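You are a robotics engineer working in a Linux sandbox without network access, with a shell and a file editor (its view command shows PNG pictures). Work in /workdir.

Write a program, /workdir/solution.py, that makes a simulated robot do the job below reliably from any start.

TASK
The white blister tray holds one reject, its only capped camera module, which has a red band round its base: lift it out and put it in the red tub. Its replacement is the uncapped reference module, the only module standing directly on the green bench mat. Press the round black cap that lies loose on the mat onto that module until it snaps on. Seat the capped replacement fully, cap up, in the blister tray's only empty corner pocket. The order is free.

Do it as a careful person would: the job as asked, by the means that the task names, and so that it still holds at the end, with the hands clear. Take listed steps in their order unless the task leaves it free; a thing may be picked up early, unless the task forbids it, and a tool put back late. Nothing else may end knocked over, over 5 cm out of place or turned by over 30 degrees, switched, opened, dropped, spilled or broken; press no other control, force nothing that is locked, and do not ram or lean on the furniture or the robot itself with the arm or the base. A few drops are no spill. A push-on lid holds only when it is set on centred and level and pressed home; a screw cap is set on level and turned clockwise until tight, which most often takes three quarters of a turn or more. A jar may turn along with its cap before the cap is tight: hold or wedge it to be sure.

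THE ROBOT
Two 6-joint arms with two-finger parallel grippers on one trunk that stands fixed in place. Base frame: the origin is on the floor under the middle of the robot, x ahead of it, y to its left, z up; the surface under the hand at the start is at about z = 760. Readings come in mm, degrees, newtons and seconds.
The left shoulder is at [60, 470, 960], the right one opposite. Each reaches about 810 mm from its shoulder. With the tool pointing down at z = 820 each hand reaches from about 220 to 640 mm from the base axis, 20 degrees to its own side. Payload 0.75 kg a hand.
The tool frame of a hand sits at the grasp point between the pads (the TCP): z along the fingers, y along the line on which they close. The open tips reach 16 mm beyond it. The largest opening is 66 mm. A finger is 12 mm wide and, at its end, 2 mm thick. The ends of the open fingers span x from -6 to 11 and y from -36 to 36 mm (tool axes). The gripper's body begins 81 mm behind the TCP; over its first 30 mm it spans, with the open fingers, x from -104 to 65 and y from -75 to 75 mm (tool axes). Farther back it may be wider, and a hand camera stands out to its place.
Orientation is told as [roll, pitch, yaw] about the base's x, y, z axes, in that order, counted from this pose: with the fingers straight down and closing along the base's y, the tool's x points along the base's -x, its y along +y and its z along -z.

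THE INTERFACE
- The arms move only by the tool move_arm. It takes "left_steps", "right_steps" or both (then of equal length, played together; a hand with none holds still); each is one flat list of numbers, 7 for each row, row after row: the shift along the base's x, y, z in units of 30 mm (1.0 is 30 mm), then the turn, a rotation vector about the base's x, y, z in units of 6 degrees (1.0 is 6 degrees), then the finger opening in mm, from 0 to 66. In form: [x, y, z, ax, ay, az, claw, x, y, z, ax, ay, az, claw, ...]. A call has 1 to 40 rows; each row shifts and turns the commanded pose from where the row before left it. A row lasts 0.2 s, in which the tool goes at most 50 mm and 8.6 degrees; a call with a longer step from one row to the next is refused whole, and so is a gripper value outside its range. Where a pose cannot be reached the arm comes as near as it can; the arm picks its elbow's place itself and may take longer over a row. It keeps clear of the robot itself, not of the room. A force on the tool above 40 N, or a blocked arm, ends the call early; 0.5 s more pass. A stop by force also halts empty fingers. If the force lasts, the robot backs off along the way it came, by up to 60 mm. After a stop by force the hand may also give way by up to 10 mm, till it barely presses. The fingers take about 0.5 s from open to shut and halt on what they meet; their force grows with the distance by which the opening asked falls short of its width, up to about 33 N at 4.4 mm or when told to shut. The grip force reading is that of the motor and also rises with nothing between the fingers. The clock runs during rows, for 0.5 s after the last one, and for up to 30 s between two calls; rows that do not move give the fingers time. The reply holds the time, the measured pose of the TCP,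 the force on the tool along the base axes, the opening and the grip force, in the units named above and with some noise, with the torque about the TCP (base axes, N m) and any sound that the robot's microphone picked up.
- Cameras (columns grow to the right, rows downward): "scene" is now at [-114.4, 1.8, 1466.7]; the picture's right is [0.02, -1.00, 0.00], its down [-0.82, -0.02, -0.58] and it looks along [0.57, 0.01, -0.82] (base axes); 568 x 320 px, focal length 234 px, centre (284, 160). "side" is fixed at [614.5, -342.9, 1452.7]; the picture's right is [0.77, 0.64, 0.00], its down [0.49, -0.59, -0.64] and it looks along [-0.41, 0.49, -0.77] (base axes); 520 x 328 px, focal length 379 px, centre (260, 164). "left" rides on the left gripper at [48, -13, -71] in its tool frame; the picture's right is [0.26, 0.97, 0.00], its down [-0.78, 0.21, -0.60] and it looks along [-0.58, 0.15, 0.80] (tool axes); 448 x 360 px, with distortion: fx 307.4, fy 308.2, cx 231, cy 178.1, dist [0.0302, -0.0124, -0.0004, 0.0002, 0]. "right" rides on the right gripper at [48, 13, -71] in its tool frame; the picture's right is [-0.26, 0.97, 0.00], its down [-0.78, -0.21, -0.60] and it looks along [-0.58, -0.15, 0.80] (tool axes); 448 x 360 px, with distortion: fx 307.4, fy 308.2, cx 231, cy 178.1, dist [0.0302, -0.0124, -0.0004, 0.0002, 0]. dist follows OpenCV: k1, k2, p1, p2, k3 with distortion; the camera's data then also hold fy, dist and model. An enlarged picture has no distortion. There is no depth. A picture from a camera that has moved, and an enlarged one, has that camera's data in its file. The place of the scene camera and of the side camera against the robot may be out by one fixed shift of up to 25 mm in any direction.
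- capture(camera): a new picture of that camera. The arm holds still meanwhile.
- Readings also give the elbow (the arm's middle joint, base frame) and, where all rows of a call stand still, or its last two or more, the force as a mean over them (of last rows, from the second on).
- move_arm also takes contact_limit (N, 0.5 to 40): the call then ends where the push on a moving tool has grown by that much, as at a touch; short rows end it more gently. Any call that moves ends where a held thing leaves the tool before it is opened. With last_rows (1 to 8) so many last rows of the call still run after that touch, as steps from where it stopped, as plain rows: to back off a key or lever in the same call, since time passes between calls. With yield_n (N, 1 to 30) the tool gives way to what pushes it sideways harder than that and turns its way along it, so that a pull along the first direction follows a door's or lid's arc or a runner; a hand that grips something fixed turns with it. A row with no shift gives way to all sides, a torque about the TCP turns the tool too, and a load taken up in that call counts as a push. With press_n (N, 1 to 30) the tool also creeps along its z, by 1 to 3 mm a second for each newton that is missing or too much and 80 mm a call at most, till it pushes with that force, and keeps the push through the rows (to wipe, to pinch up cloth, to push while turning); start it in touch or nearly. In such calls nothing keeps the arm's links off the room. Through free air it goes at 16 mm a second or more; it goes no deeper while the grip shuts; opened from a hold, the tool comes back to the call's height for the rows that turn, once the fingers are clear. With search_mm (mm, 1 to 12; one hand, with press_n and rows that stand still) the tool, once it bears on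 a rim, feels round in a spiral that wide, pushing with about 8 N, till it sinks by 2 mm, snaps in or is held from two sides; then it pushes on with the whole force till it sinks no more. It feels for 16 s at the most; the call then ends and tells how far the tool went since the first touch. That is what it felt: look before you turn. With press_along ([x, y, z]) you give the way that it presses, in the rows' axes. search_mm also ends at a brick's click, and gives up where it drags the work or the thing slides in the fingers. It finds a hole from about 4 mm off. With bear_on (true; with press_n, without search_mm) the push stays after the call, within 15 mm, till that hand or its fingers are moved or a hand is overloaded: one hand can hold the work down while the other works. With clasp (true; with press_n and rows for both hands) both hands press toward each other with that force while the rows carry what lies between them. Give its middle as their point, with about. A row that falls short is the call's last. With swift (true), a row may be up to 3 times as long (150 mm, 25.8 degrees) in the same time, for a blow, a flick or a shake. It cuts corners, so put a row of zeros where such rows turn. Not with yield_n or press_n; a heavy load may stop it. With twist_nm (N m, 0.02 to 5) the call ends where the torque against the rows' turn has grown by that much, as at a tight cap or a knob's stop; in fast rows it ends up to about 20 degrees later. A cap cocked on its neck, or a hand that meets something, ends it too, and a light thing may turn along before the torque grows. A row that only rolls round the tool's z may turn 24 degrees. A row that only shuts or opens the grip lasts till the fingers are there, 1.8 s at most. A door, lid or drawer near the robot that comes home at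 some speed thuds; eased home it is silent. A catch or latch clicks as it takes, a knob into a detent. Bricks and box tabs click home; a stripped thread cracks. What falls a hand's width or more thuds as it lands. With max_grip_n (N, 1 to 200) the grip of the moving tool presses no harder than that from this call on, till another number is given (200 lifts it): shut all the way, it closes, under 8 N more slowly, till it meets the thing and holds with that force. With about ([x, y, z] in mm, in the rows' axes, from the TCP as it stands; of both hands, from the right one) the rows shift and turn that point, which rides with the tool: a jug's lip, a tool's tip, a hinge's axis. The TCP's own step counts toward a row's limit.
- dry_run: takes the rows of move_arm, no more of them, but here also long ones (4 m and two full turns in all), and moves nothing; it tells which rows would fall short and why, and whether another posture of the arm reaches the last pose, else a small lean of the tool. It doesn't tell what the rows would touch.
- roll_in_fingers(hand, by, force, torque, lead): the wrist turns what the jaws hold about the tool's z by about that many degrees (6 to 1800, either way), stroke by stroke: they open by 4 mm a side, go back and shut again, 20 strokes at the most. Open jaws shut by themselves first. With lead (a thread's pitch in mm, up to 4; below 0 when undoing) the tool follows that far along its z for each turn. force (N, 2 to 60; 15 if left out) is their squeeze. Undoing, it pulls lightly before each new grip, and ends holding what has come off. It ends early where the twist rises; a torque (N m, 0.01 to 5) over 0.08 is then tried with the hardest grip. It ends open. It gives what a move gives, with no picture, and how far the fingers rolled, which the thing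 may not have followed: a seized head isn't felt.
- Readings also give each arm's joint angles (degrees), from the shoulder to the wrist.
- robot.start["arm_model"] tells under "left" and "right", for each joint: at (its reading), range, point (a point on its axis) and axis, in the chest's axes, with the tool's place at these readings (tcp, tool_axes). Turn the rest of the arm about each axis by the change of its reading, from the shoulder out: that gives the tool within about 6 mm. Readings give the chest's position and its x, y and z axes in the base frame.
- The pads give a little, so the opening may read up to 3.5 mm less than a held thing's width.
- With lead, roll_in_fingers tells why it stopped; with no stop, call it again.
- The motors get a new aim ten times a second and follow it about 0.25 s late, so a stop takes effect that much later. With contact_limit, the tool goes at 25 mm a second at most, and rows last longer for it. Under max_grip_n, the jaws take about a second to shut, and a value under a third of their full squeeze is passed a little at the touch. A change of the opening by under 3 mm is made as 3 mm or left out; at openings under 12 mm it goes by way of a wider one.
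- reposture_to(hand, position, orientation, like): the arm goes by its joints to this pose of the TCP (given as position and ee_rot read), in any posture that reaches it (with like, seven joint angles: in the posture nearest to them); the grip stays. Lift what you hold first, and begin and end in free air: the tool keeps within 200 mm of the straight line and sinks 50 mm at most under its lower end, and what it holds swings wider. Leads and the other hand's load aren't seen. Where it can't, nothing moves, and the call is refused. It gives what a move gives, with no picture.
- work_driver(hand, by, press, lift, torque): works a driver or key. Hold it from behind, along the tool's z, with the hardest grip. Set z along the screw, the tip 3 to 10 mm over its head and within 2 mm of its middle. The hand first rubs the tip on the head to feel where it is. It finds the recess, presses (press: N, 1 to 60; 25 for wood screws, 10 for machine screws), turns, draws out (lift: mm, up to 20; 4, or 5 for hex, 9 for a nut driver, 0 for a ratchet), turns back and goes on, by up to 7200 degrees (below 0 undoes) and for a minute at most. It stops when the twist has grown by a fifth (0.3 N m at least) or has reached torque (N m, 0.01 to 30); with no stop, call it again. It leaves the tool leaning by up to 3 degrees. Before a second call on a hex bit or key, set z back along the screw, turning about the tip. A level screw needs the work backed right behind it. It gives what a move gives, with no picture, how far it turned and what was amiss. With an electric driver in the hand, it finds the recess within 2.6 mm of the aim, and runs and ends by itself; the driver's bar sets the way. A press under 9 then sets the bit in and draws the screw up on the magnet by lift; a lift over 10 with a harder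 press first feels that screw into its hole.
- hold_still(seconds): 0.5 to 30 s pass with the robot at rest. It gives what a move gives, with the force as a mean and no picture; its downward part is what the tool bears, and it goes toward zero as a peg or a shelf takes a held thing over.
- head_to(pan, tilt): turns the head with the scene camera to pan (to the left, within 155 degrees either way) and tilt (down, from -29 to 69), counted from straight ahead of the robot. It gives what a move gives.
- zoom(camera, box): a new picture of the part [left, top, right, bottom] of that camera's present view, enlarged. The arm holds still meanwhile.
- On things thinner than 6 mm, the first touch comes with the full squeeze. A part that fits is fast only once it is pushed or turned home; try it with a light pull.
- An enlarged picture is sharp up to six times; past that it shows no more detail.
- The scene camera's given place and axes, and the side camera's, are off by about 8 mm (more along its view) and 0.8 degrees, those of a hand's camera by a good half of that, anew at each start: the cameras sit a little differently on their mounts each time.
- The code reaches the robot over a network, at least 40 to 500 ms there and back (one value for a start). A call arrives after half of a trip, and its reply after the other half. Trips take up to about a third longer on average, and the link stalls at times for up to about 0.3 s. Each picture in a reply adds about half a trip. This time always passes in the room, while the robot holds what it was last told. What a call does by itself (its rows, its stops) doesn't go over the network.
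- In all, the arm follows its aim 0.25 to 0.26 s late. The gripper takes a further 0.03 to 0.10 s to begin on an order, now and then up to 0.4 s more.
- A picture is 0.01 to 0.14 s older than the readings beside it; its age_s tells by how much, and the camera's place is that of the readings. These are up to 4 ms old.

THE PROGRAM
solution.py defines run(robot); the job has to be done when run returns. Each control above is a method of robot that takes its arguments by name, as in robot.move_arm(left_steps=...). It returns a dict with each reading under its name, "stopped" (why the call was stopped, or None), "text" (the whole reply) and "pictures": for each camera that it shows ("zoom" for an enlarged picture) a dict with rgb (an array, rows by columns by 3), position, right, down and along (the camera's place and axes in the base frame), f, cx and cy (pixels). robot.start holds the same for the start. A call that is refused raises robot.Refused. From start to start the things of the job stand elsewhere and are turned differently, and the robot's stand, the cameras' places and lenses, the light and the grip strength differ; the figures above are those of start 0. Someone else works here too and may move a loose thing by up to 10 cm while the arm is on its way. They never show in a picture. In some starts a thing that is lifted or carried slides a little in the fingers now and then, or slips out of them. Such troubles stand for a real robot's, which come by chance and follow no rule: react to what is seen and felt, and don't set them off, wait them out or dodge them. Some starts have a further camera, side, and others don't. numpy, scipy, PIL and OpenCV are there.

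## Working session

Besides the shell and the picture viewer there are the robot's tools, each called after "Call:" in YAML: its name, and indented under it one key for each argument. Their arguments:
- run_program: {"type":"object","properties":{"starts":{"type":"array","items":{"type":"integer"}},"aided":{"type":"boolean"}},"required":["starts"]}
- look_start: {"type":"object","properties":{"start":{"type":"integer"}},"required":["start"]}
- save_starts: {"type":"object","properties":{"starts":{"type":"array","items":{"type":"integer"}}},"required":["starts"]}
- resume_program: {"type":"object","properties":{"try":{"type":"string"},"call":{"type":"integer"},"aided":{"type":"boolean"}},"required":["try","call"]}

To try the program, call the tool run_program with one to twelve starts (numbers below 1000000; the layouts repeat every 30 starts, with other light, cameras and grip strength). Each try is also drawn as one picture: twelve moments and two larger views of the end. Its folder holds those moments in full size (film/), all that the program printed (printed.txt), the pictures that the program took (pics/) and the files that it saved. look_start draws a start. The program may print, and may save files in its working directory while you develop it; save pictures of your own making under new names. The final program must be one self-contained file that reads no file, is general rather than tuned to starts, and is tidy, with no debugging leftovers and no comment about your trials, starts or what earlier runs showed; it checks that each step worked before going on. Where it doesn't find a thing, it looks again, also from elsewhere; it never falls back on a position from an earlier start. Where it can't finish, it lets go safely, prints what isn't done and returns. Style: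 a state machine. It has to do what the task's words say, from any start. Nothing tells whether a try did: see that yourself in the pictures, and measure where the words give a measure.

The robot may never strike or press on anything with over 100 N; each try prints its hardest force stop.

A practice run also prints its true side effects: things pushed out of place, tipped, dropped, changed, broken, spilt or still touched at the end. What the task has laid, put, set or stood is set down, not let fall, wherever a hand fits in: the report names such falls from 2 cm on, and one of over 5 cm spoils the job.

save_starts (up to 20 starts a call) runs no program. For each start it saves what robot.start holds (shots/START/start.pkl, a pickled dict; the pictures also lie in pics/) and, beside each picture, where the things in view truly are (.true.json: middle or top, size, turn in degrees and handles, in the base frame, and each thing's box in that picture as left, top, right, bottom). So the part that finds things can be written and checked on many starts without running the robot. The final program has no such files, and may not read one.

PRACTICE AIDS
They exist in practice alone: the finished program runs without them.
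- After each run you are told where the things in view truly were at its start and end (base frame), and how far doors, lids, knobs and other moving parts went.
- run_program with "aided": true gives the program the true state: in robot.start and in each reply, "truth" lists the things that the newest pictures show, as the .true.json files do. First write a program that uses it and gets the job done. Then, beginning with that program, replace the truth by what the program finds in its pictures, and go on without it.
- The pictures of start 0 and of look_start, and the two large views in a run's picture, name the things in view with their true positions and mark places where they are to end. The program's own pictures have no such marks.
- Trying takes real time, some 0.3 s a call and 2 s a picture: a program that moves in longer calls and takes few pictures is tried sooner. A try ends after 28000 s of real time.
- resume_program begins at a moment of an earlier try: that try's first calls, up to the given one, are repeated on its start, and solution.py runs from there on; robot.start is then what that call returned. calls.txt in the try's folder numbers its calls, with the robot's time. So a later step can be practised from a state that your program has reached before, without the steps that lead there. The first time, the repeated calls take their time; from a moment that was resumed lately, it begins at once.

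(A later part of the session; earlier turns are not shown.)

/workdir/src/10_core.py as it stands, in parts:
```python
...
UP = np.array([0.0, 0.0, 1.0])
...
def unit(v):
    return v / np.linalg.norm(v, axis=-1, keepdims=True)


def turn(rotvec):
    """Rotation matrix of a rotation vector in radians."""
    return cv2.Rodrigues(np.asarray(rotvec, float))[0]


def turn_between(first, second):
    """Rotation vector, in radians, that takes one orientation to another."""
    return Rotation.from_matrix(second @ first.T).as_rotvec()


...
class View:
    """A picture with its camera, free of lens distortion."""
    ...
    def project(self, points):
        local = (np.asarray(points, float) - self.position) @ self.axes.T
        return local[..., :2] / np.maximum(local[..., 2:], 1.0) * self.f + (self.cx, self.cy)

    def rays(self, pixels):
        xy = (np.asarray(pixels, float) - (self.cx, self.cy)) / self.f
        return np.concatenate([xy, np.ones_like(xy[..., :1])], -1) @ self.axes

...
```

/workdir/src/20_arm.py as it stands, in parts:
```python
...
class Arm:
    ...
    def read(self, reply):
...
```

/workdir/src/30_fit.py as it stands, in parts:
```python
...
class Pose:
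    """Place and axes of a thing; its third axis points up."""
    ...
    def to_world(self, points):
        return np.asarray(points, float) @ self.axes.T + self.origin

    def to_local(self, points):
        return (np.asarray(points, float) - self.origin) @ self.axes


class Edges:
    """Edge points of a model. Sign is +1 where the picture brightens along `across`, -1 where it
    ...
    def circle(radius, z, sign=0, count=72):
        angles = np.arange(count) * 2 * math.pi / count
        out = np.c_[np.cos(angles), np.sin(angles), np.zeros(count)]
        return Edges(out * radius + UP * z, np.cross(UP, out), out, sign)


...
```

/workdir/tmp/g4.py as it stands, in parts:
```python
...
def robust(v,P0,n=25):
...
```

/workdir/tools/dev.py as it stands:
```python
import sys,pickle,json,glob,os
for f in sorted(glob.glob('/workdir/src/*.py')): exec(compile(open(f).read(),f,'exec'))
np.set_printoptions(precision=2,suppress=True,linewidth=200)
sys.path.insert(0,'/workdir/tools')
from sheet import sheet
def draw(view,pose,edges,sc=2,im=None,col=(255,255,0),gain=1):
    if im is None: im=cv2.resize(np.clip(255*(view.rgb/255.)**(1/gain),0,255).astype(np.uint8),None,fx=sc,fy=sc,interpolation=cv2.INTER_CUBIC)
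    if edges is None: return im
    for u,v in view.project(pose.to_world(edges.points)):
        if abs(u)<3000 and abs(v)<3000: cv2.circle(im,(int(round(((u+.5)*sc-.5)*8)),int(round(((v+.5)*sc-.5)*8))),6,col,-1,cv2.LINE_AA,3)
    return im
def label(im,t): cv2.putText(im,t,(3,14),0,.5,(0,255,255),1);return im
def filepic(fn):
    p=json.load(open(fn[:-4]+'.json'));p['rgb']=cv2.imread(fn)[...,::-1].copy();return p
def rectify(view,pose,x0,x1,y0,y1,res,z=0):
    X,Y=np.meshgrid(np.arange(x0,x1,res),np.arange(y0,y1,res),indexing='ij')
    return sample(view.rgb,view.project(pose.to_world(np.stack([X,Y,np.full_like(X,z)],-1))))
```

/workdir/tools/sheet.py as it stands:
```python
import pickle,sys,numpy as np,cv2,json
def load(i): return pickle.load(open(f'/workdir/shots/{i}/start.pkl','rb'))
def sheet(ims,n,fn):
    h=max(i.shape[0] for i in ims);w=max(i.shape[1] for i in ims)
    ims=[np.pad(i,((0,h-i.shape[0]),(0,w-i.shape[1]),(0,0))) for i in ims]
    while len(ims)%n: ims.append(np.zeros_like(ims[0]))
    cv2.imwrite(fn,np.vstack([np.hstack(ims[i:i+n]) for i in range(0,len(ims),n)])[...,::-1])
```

View /workdir/tmp/a.png

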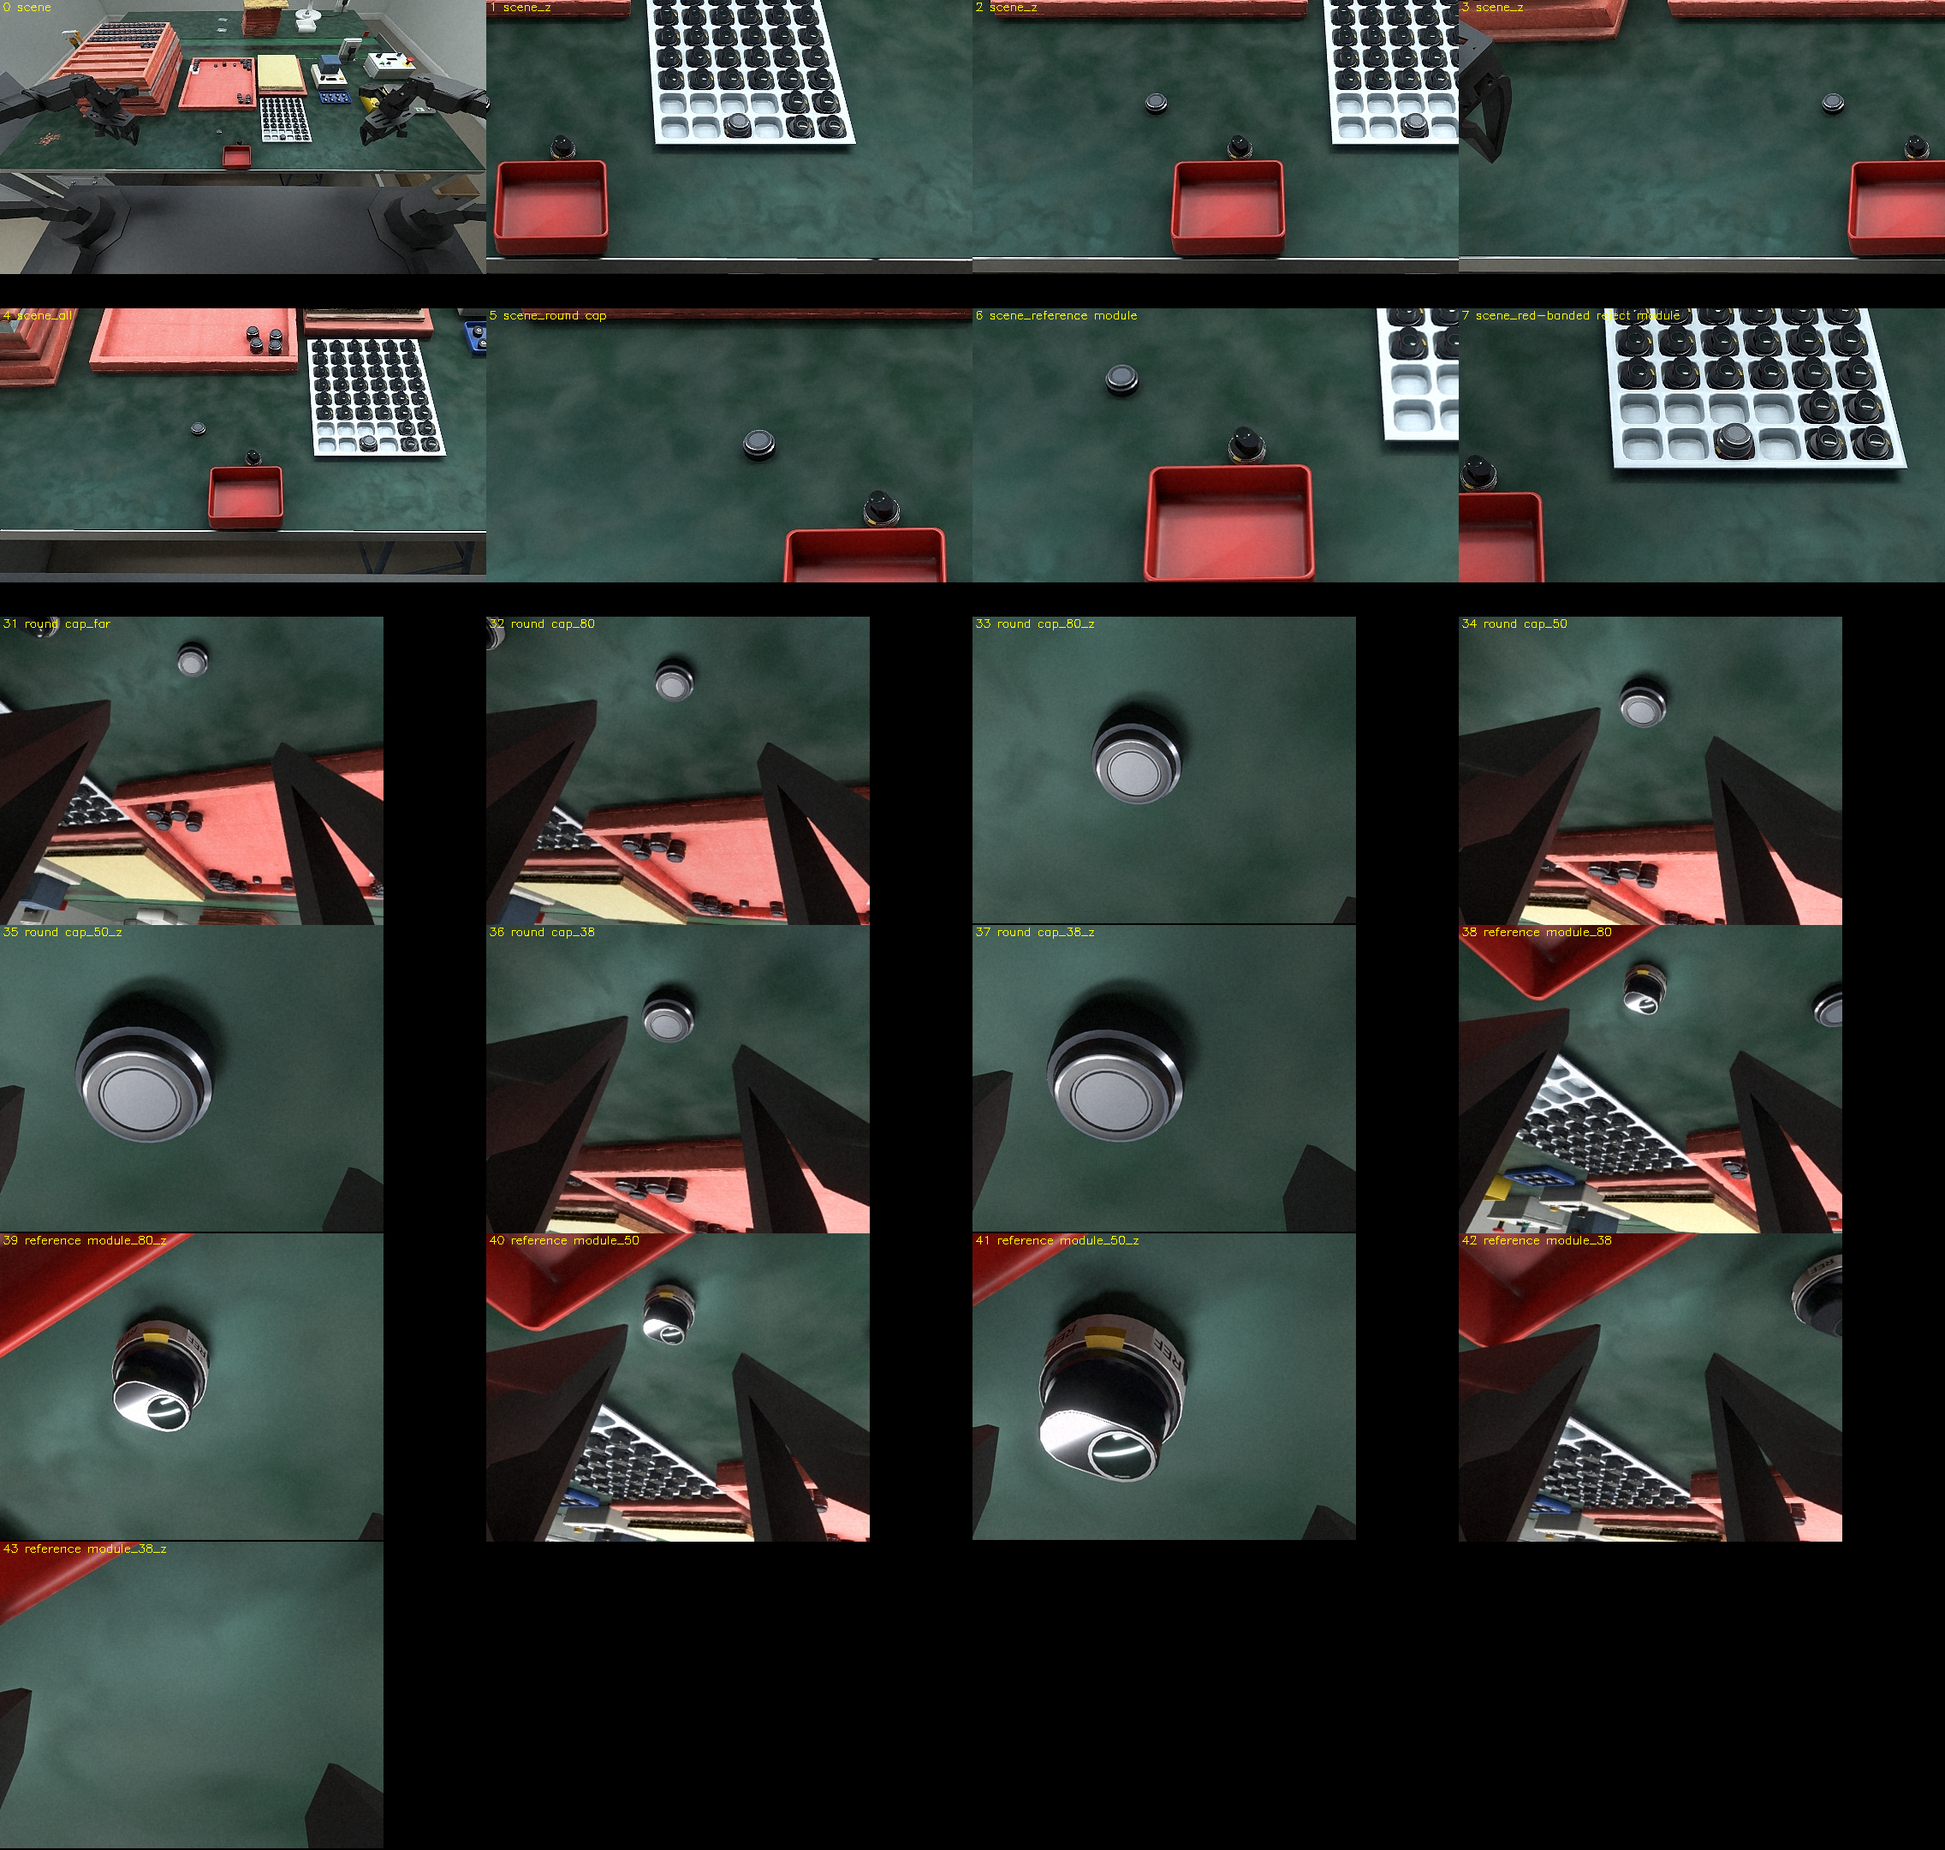

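View /workdir/tmp/b.png

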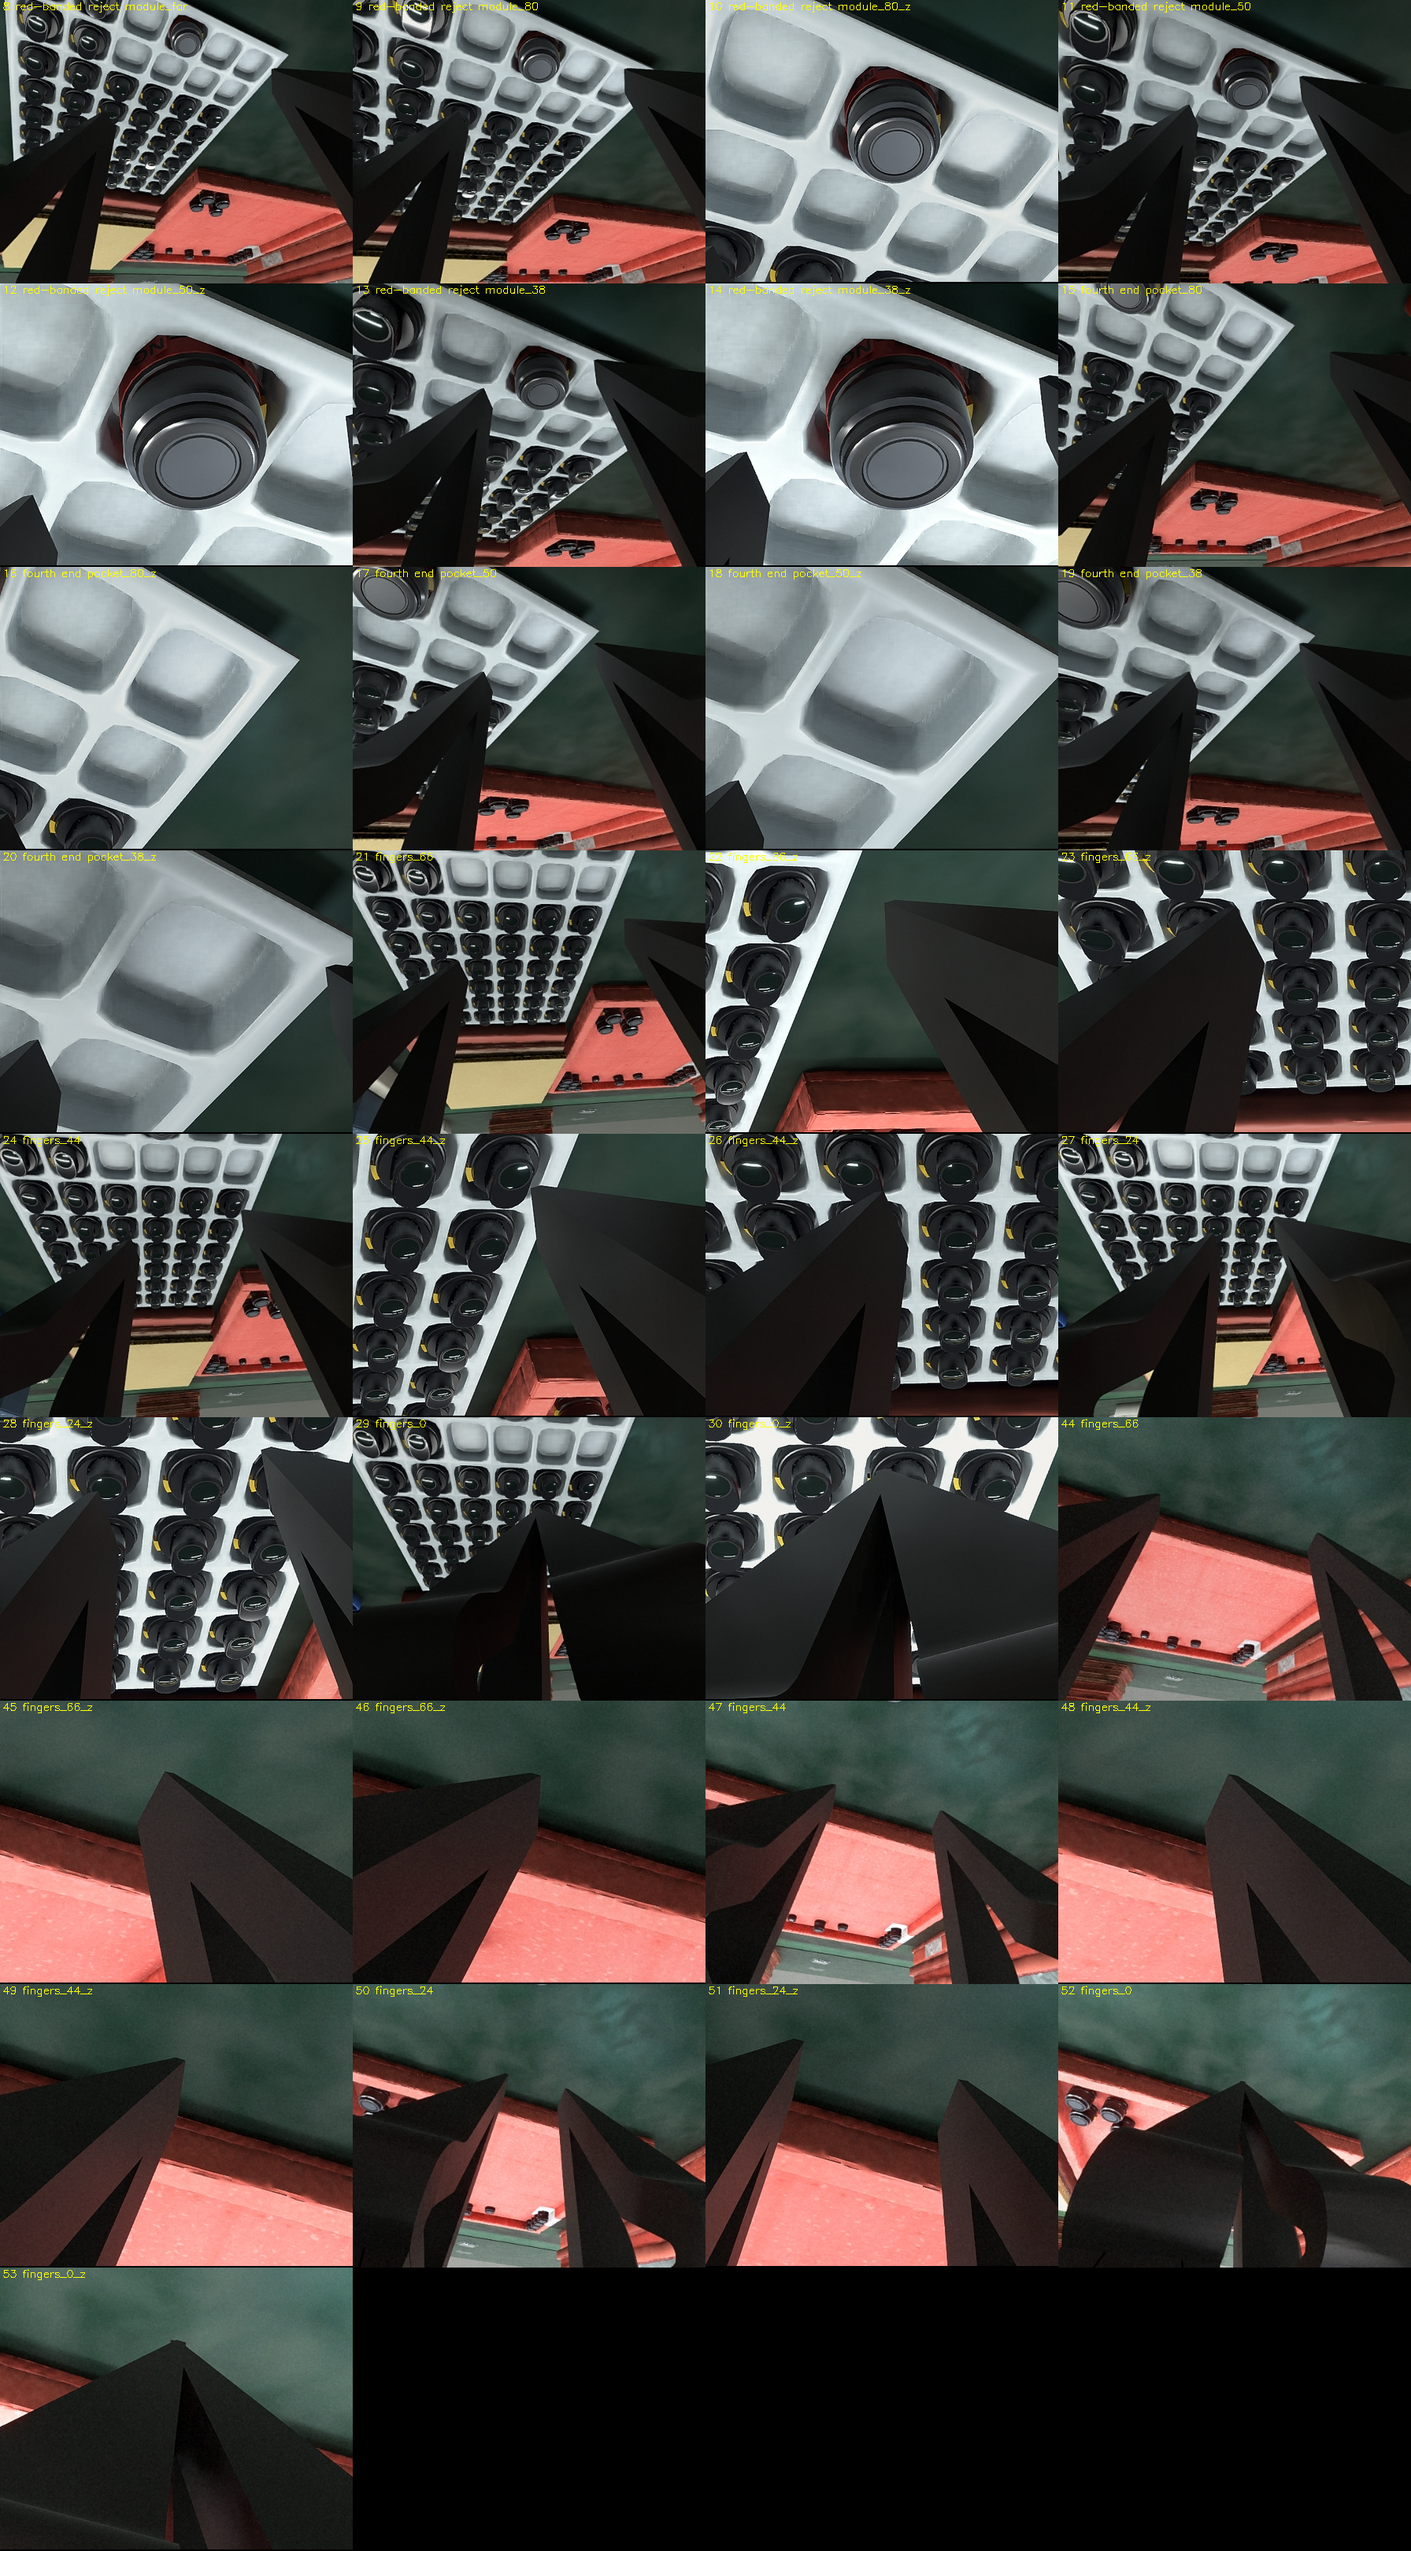

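```bash
cd /workdir; cat > tmp/h1.py <<'E'
exec(open('tools/dev.py').read())
m,T,D=pickle.load(open('runs/005_start0/data.pkl','rb'))
ims=[draw(View(D[i]['pic']),None,None,2,gain=1.6)[40:640,100:740] for i in (14,37,41)]
for f in ('054','057'):
    fn=glob.glob(f'runs/003_start0/pics/{f}*.png')[0]; ims.append(draw(View(filepic(fn)),None,None,2,gain=1.6)[60:660,130:770])
fn=glob.glob(f'runs/003_start0/pics/037*.png')[0]; ims.append(draw(View(filepic(fn)),None,None,2,gain=1.6)[60:660,130:770])
sheet(ims,3,'tmp/a.png')
E
python3 tmp/h1.py
```

```text
(no output)
```

View /workdir/tmp/a.png

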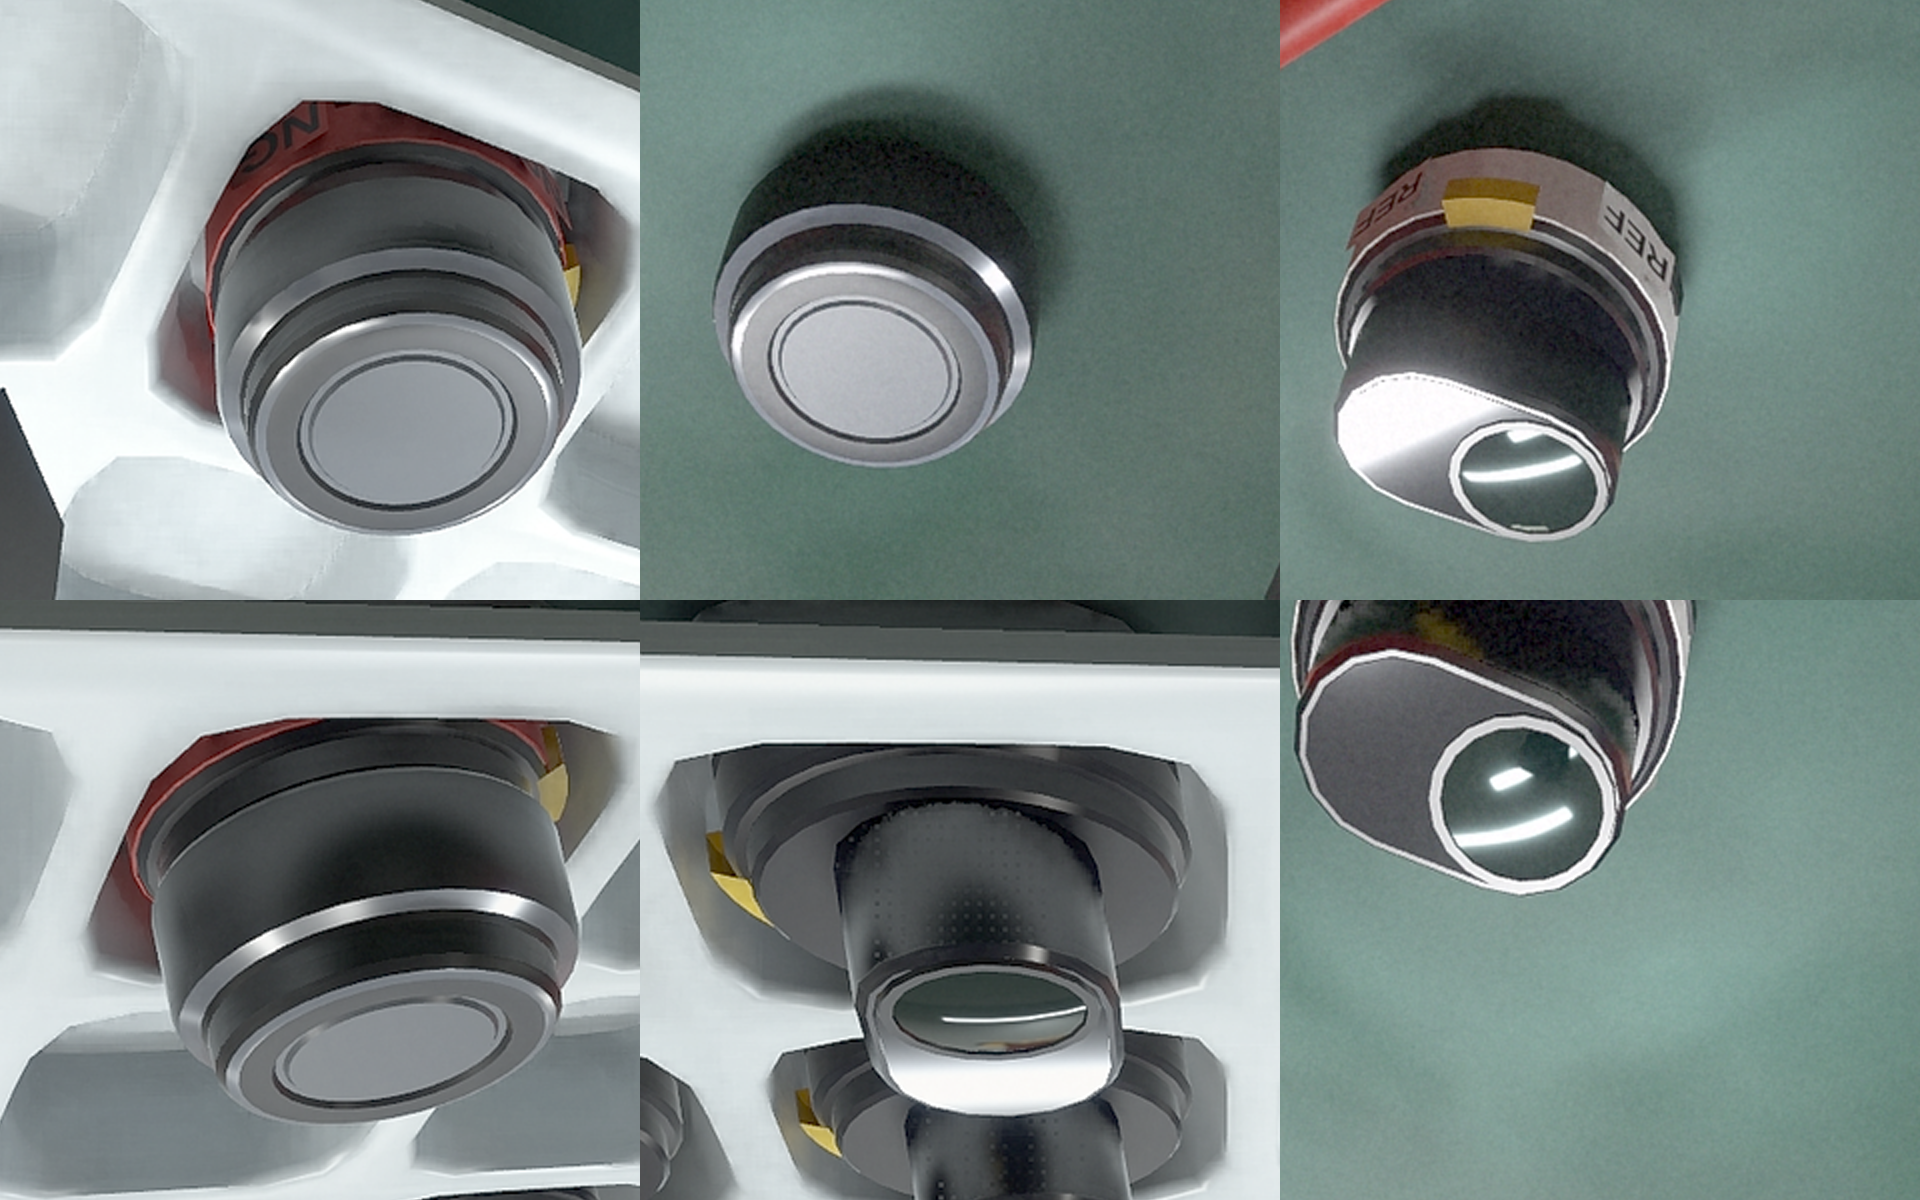

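```bash
cd /workdir; cat > tmp/h2.py <<'E'
exec(open('tmp/g4.py').read().split("if __name__")[0])
from scipy.optimize import least_squares
m,T,D=pickle.load(open('runs/005_start0/data.pkl','rb'))
V={14:View(D[14]['pic']),37:View(D[37]['pic']),54:View(filepic(glob.glob('runs/003_start0/pics/054*.png')[0]))}
off={14:(100,40),37:(100-640,40),54:(130,60-600)}
pts={ # ring: {img:[pts]}
'go':{14:[(410,354),(303,437),(400,508),(517,425),(330,385),(490,375)],37:[(862,300),(768,362),(865,444),(964,378)],54:[(400,999),(274,1075),(370,1101),(513,1025)]},
'top':{14:[(400,325),(267,430),(400,526),(547,420)],37:[(855,275),(742,355),(870,461),(989,380)],54:[(400,981),(248,1080),(370,1116),(541,1020)]},
'tc':{14:[(400,311),(255,420),(558,410),(400,535)],37:[(855,262),(731,345),(998,375),(870,467)],54:[(400,968),(233,1075),(558,1010)]},
'st':{14:[(400,268),(238,390),(568,370),(300,300)],37:[(855,223),(727,310),(1014,350),(950,247)],54:[(400,916),(208,1020),(563,950),(300,945)]},
'sb':{14:[(400,248),(220,380),(581,360),(290,283)],37:[(855,203),(713,305),(1031,350),(960,230)],54:[(400,893),(185,1020),(579,940),(290,925)]},
'bot':{14:[(400,180),(300,207),(500,200)],54:[(400,768),(300,780),(200,835),(520,795)]}}
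init={'go':(7,11.25),'top':(9.5,11.25),'tc':(10.4,10.4),'st':(10.8,7.7),'sb':(11.875,6.8),'bot':(11.875,0)}
names=list(init)
def px(i,p): return (np.array(p)+off[i]+.5)/2-.5
P0={}
for i,v in V.items():
    c=px(i,np.mean(pts['go'][i],0));w=np.ptp(px(i,pts['sb'][i])[:,0]);P0[i]=v.position+v.rays(c)*v.f*23.75/w-[0,0,11]
def unpack(x):
    R={n:list(x[2*k:2*k+2]) for k,n in enumerate(names)};R['go'][1]=R['top'][1]=11.25;R['sb'][0]=R['bot'][0]=11.875
    return R,{i:Pose(P0[i]+x[12+5*k:15+5*k],turn([*x[15+5*k:17+5*k],0])) for k,i in enumerate(V)}
def res(x):
    R,P=unpack(x);o=[]
    for n in names:
        for i,p in pts[n].items():
            v=V[i];c=v.project(P[i].to_world(Edges.circle(*R[n],count=3000).points))
            for q in px(i,p):
                k=np.linalg.norm(c-q,axis=1).argmin();t=unit(c[(k+1)%3000]-c[k-1]);o.append(t[0]*(q-c[k])[1]-t[1]*(q-c[k])[0])
    return np.r_[o,1e-3*(x-x0)]
x0=np.r_[np.ravel(list(init.values())),np.zeros(15)]
s=least_squares(res,x0,diff_step=None,loss='soft_l1');R,P=unpack(s.x);print({k:np.round(v,2) for k,v in R.items()},np.std(s.fun))
for i in V: print(i,P[i].origin,np.degrees(turn_between(np.eye(3),P[i].axes)))
pickle.dump({i:(P[i].origin,P[i].axes) for i in P},open('tmp/capP.pkl','wb'))
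# tray pose in picture 13
v=View(D[13]['pic']);p,sh=robust(v,Pose([432+3.5*33.75,-86-2.5*33.75,770]),20);print(sh,np.degrees(turn_between(np.eye(3),p.axes)),p.to_local(P[14].origin)/[33.75,33.75,1],p.to_local(P[14].origin)-[-3.5*33.75,.5*33.75,0])
E
python3 tmp/h2.py
```

```text
{'go': array([ 6.97, 11.25]), 'top': array([ 8.96, 11.25]), 'tc': array([ 9.81, 10.9 ]), 'st': array([10.87,  8.26]), 'sb': array([11.88,  7.47]), 'bot': array([11.88,  0.25])} 0.9873943154852219
14 [ 427.78 -152.11  774.63] [ 0.97 -0.32  0.  ]
37 [468.88 120.28 761.67] [-2.04 -1.24  0.  ]
54 [ 427.84 -151.87  774.39] [-0.84 -0.37  0.  ]
0.4359925788497217 [-0.24 -0.55  0.01] [-3.56  0.47  3.83] [-1.89 -0.85  3.83]
```

```bash
cd /workdir; cat > tmp/h3.py <<'E'
exec(open('tools/dev.py').read())
m,T,D=pickle.load(open('runs/005_start3/data.pkl','rb'))
ims=[]
for i,d in enumerate(D):
    if d['tag'].startswith('reference') and d['tag'].endswith('_z'): ims.append(label(draw(View(d['pic']),None,None,1.5,gain=1.6),str(i)))
for f in ('003_start0/pics/030','003_start0/pics/034','002_start0/pics/019'):
    fn=glob.glob(f'runs/{f}*.png')[0]; ims.append(label(draw(View(filepic(fn)),None,None,1.5,gain=1.6),f))
sheet(ims,3,'tmp/a.png')
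E
python3 tmp/h3.py
```

```text
(no output)
```

View /workdir/tmp/a.png

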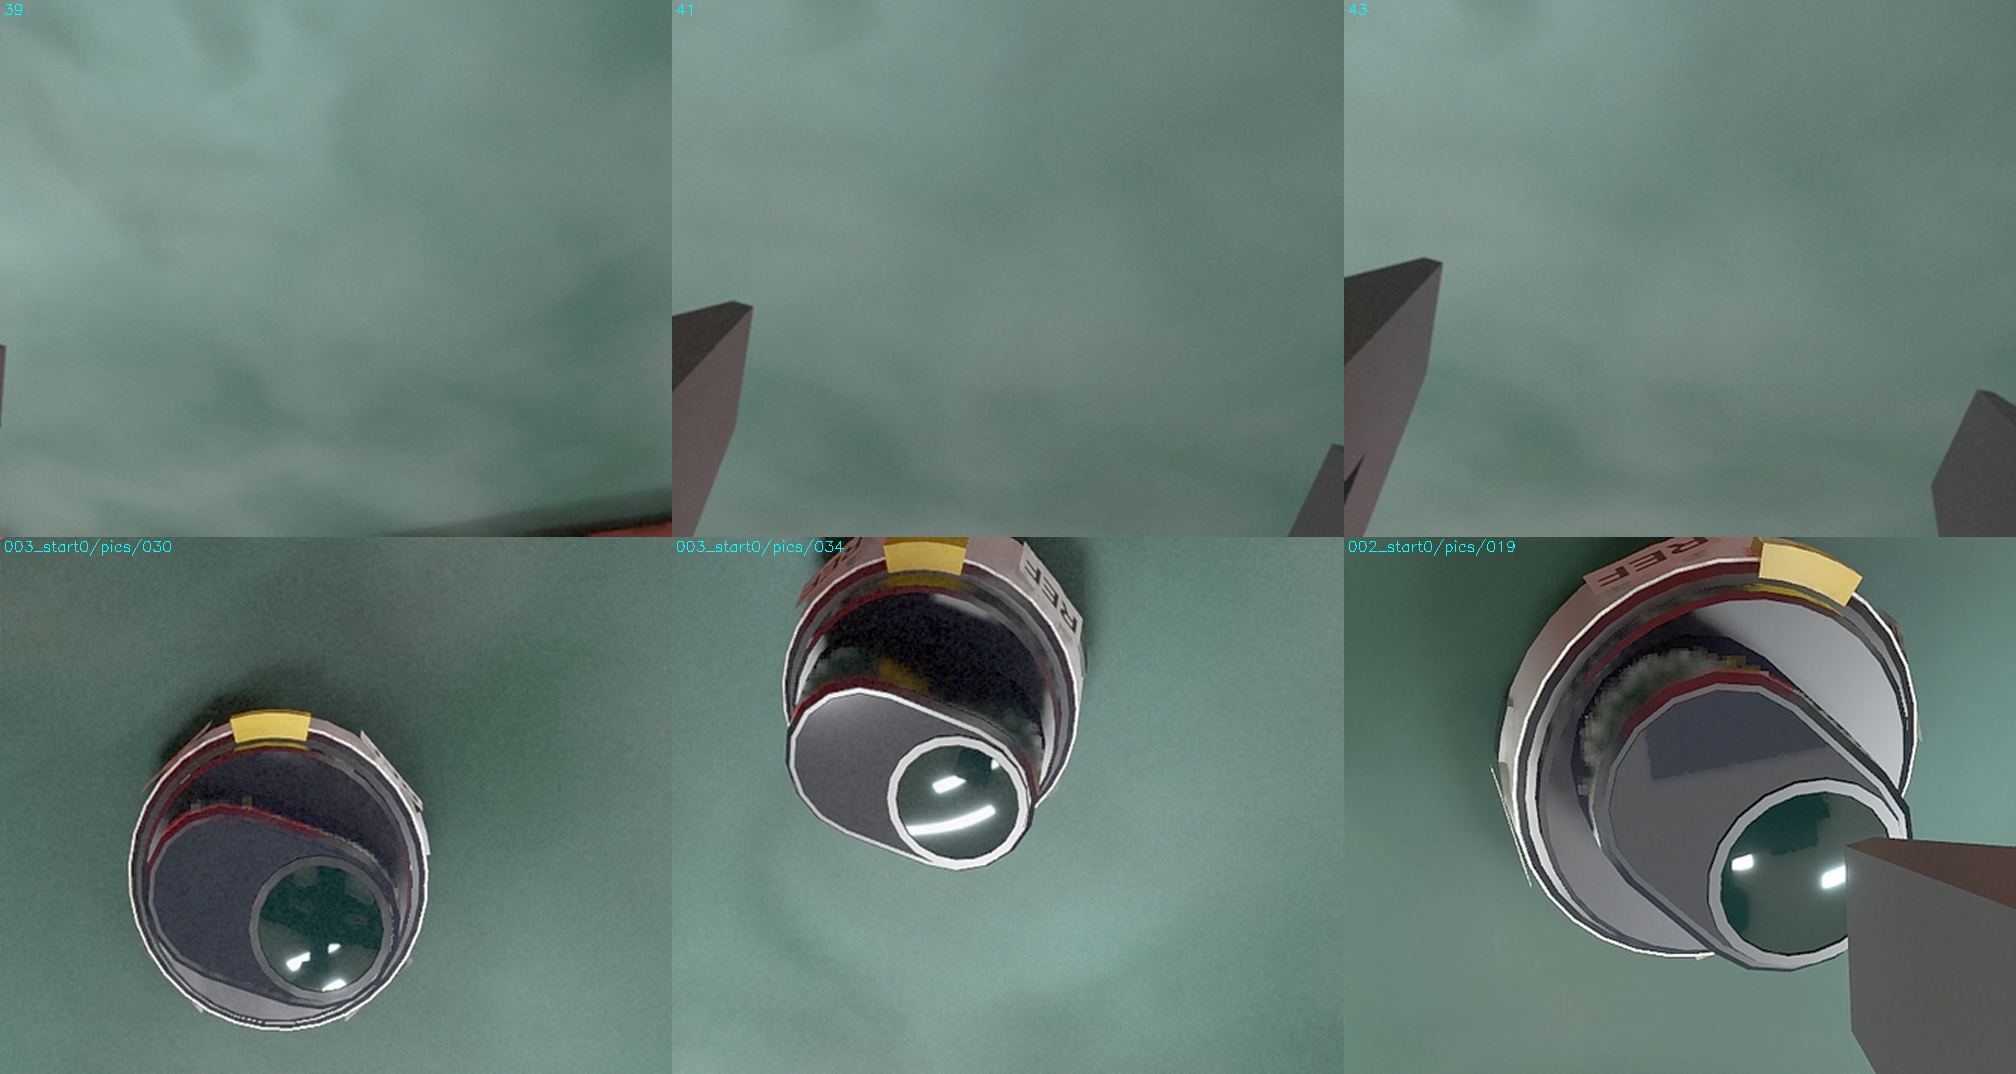

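```bash
cd /workdir; cat > tmp/h4.py <<'E'
exec(open('tools/dev.py').read())
from scipy.optimize import least_squares
m,T,D=pickle.load(open('runs/005_start0/data.pkl','rb'))
fp=lambda f:View(filepic(glob.glob(f'runs/{f}*.png')[0]))
V={41:View(D[41]['pic']),30:fp('003_start0/pics/030'),34:fp('003_start0/pics/034'),19:fp('002_start0/pics/019')}
off={41:((100-1280,40),2),30:((0,-537),1.5),34:((-672,-537),1.5),19:((-1344,-537),1.5)}
pts={'rim':{41:[(1420,218),(1560,222),(1640,275),(1668,340),(1342,290),(1337,330),(1640,432),(1380,240)],
 30:[(131,880),(142,805),(200,742),(330,730),(395,775),(426,870),(405,965),(340,1016),(280,1029),(200,1007),(150,950)],
 34:[(787,680),(800,625),(850,573),(985,568),(1050,612),(1077,690),(1066,755),(1040,800)],
 19:[(1515,780),(1530,700),(1610,610),(1720,563),(1870,600),(1910,680),(1917,740),(1530,850),(1600,930),(1700,957)]},
 'bot':{41:[(1500,148),(1440,154),(1560,160),(1595,176)],19:[(1500,750),(1520,665),(1570,600)]},
 'step':{41:[(1500,254),(1400,272),(1600,296)],30:[(270,750),(190,780),(350,772),(250,1018),(170,965)],34:[(920,590),(840,612),(1020,630),(1058,700)],19:[(1720,600),(1610,648),(1541,780),(1600,912),(1700,948),(1900,730)]},
 'bar':{41:[(1400,373),(1362,383),(1336,425),(1345,465),(1378,498),(1450,523),(1535,542),(1590,522),(1611,480),(1565,422),(1480,394)],
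 34:[(790,750),(800,718),(860,687),(900,695),(985,738),(1030,790),(1012,848),(957,869),(910,860),(825,818)],
 30:[(152,895),(175,840),(230,814),(330,840),(392,920),(330,1003),(200,960)],19:[(1602,800),(1640,725),(1725,685),(1830,752),(1790,970),(1680,908)]}}
def stadium(a,b,z,n=3000):
    t=np.arange(n)*2*np.pi/n;o=np.c_[np.cos(t),np.sin(t),0*t];p=o*b+np.c_[np.sign(o[:,0])*a,0*t,0*t+z]
    l=np.linspace(-a,a,500);return np.vstack([p[:n//4],np.c_[-l,0*l+b,0*l+z],p[n//4+1:3*n//4],np.c_[l,0*l-b,0*l+z],p[3*n//4+1:]])
def px(i,p): return (np.array(p)+off[i][0]+.5)/off[i][1]-.5
P0={}
for i,v in V.items():
    p=px(i,pts['rim'][i]);c=np.array([(p[:,0].max()+p[:,0].min())/2,p[p[:,0].argmin(),1]]);P0[i]=v.position+v.rays(c)*v.f*25/np.ptp(p[:,0])-[0,0,7]
def unpack(x):
    C={'rim':Edges.circle(12.5,x[0],count=3000).points,'bot':Edges.circle(12.62,x[1],count=3000).points,'step':Edges.circle(x[2],x[3],count=3000).points,'bar':stadium(x[4],x[5],20)}
    return C,{i:Pose(P0[i]+x[6+6*k:9+6*k],turn([*x[9+6*k:11+6*k],0])@turn([0,0,x[11+6*k]])) for k,i in enumerate(V)}
def res(x):
    C,P=unpack(x);o=[]
    for n in C:
        for i,p in pts[n].items():
            v=V[i];c=v.project(P[i].to_world(C[n]))
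            for q in px(i,p):
                k=np.linalg.norm(c-q,axis=1).argmin();t=unit(c[(k+2)%len(c)]-c[k-2]);o.append(t[0]*(q-c[k])[1]-t[1]*(q-c[k])[0])
    return np.r_[o,1e-3*(x-x0),np.concatenate([x[9+6*k:11+6*k]-[-.035,-.02] for k in range(4)])*30]
best=None
x0=np.r_[7,.5,11,10,3.5,6,np.tile([0,0,0,0,0,1.2],4)]
s=least_squares(res,x0,loss='soft_l1');C,P=unpack(s.x);print(s.x[:6],np.std(s.fun))
ims=[]
for i in V:
    print(i,P[i].origin,np.degrees(turn_between(np.eye(3),P[i].axes)))
    p=np.vstack([c[::40] for c in C.values()]);ims.append(draw(V[i],P[i],Edges(p,UP,UP),2,gain=1.6))
sheet(ims,2,'tmp/a.png')
pickle.dump({i:(P[i].origin,P[i].axes) for i in P},open('tmp/modP.pkl','wb'))
E
python3 tmp/h4.py
```

```text
[ 7.64  0.34 10.96 10.47  3.87  6.  ] 1.417370507501963
41 [404.65  24.12 762.21] [-3.28 -4.03 36.84]
30 [408.69  26.81 760.75] [-2.27 -1.05 34.11]
34 [407.53  26.04 762.03] [-1.36 -3.4  30.72]
19 [404.3   36.88 762.45] [ 0.94 -0.97 36.75]
```

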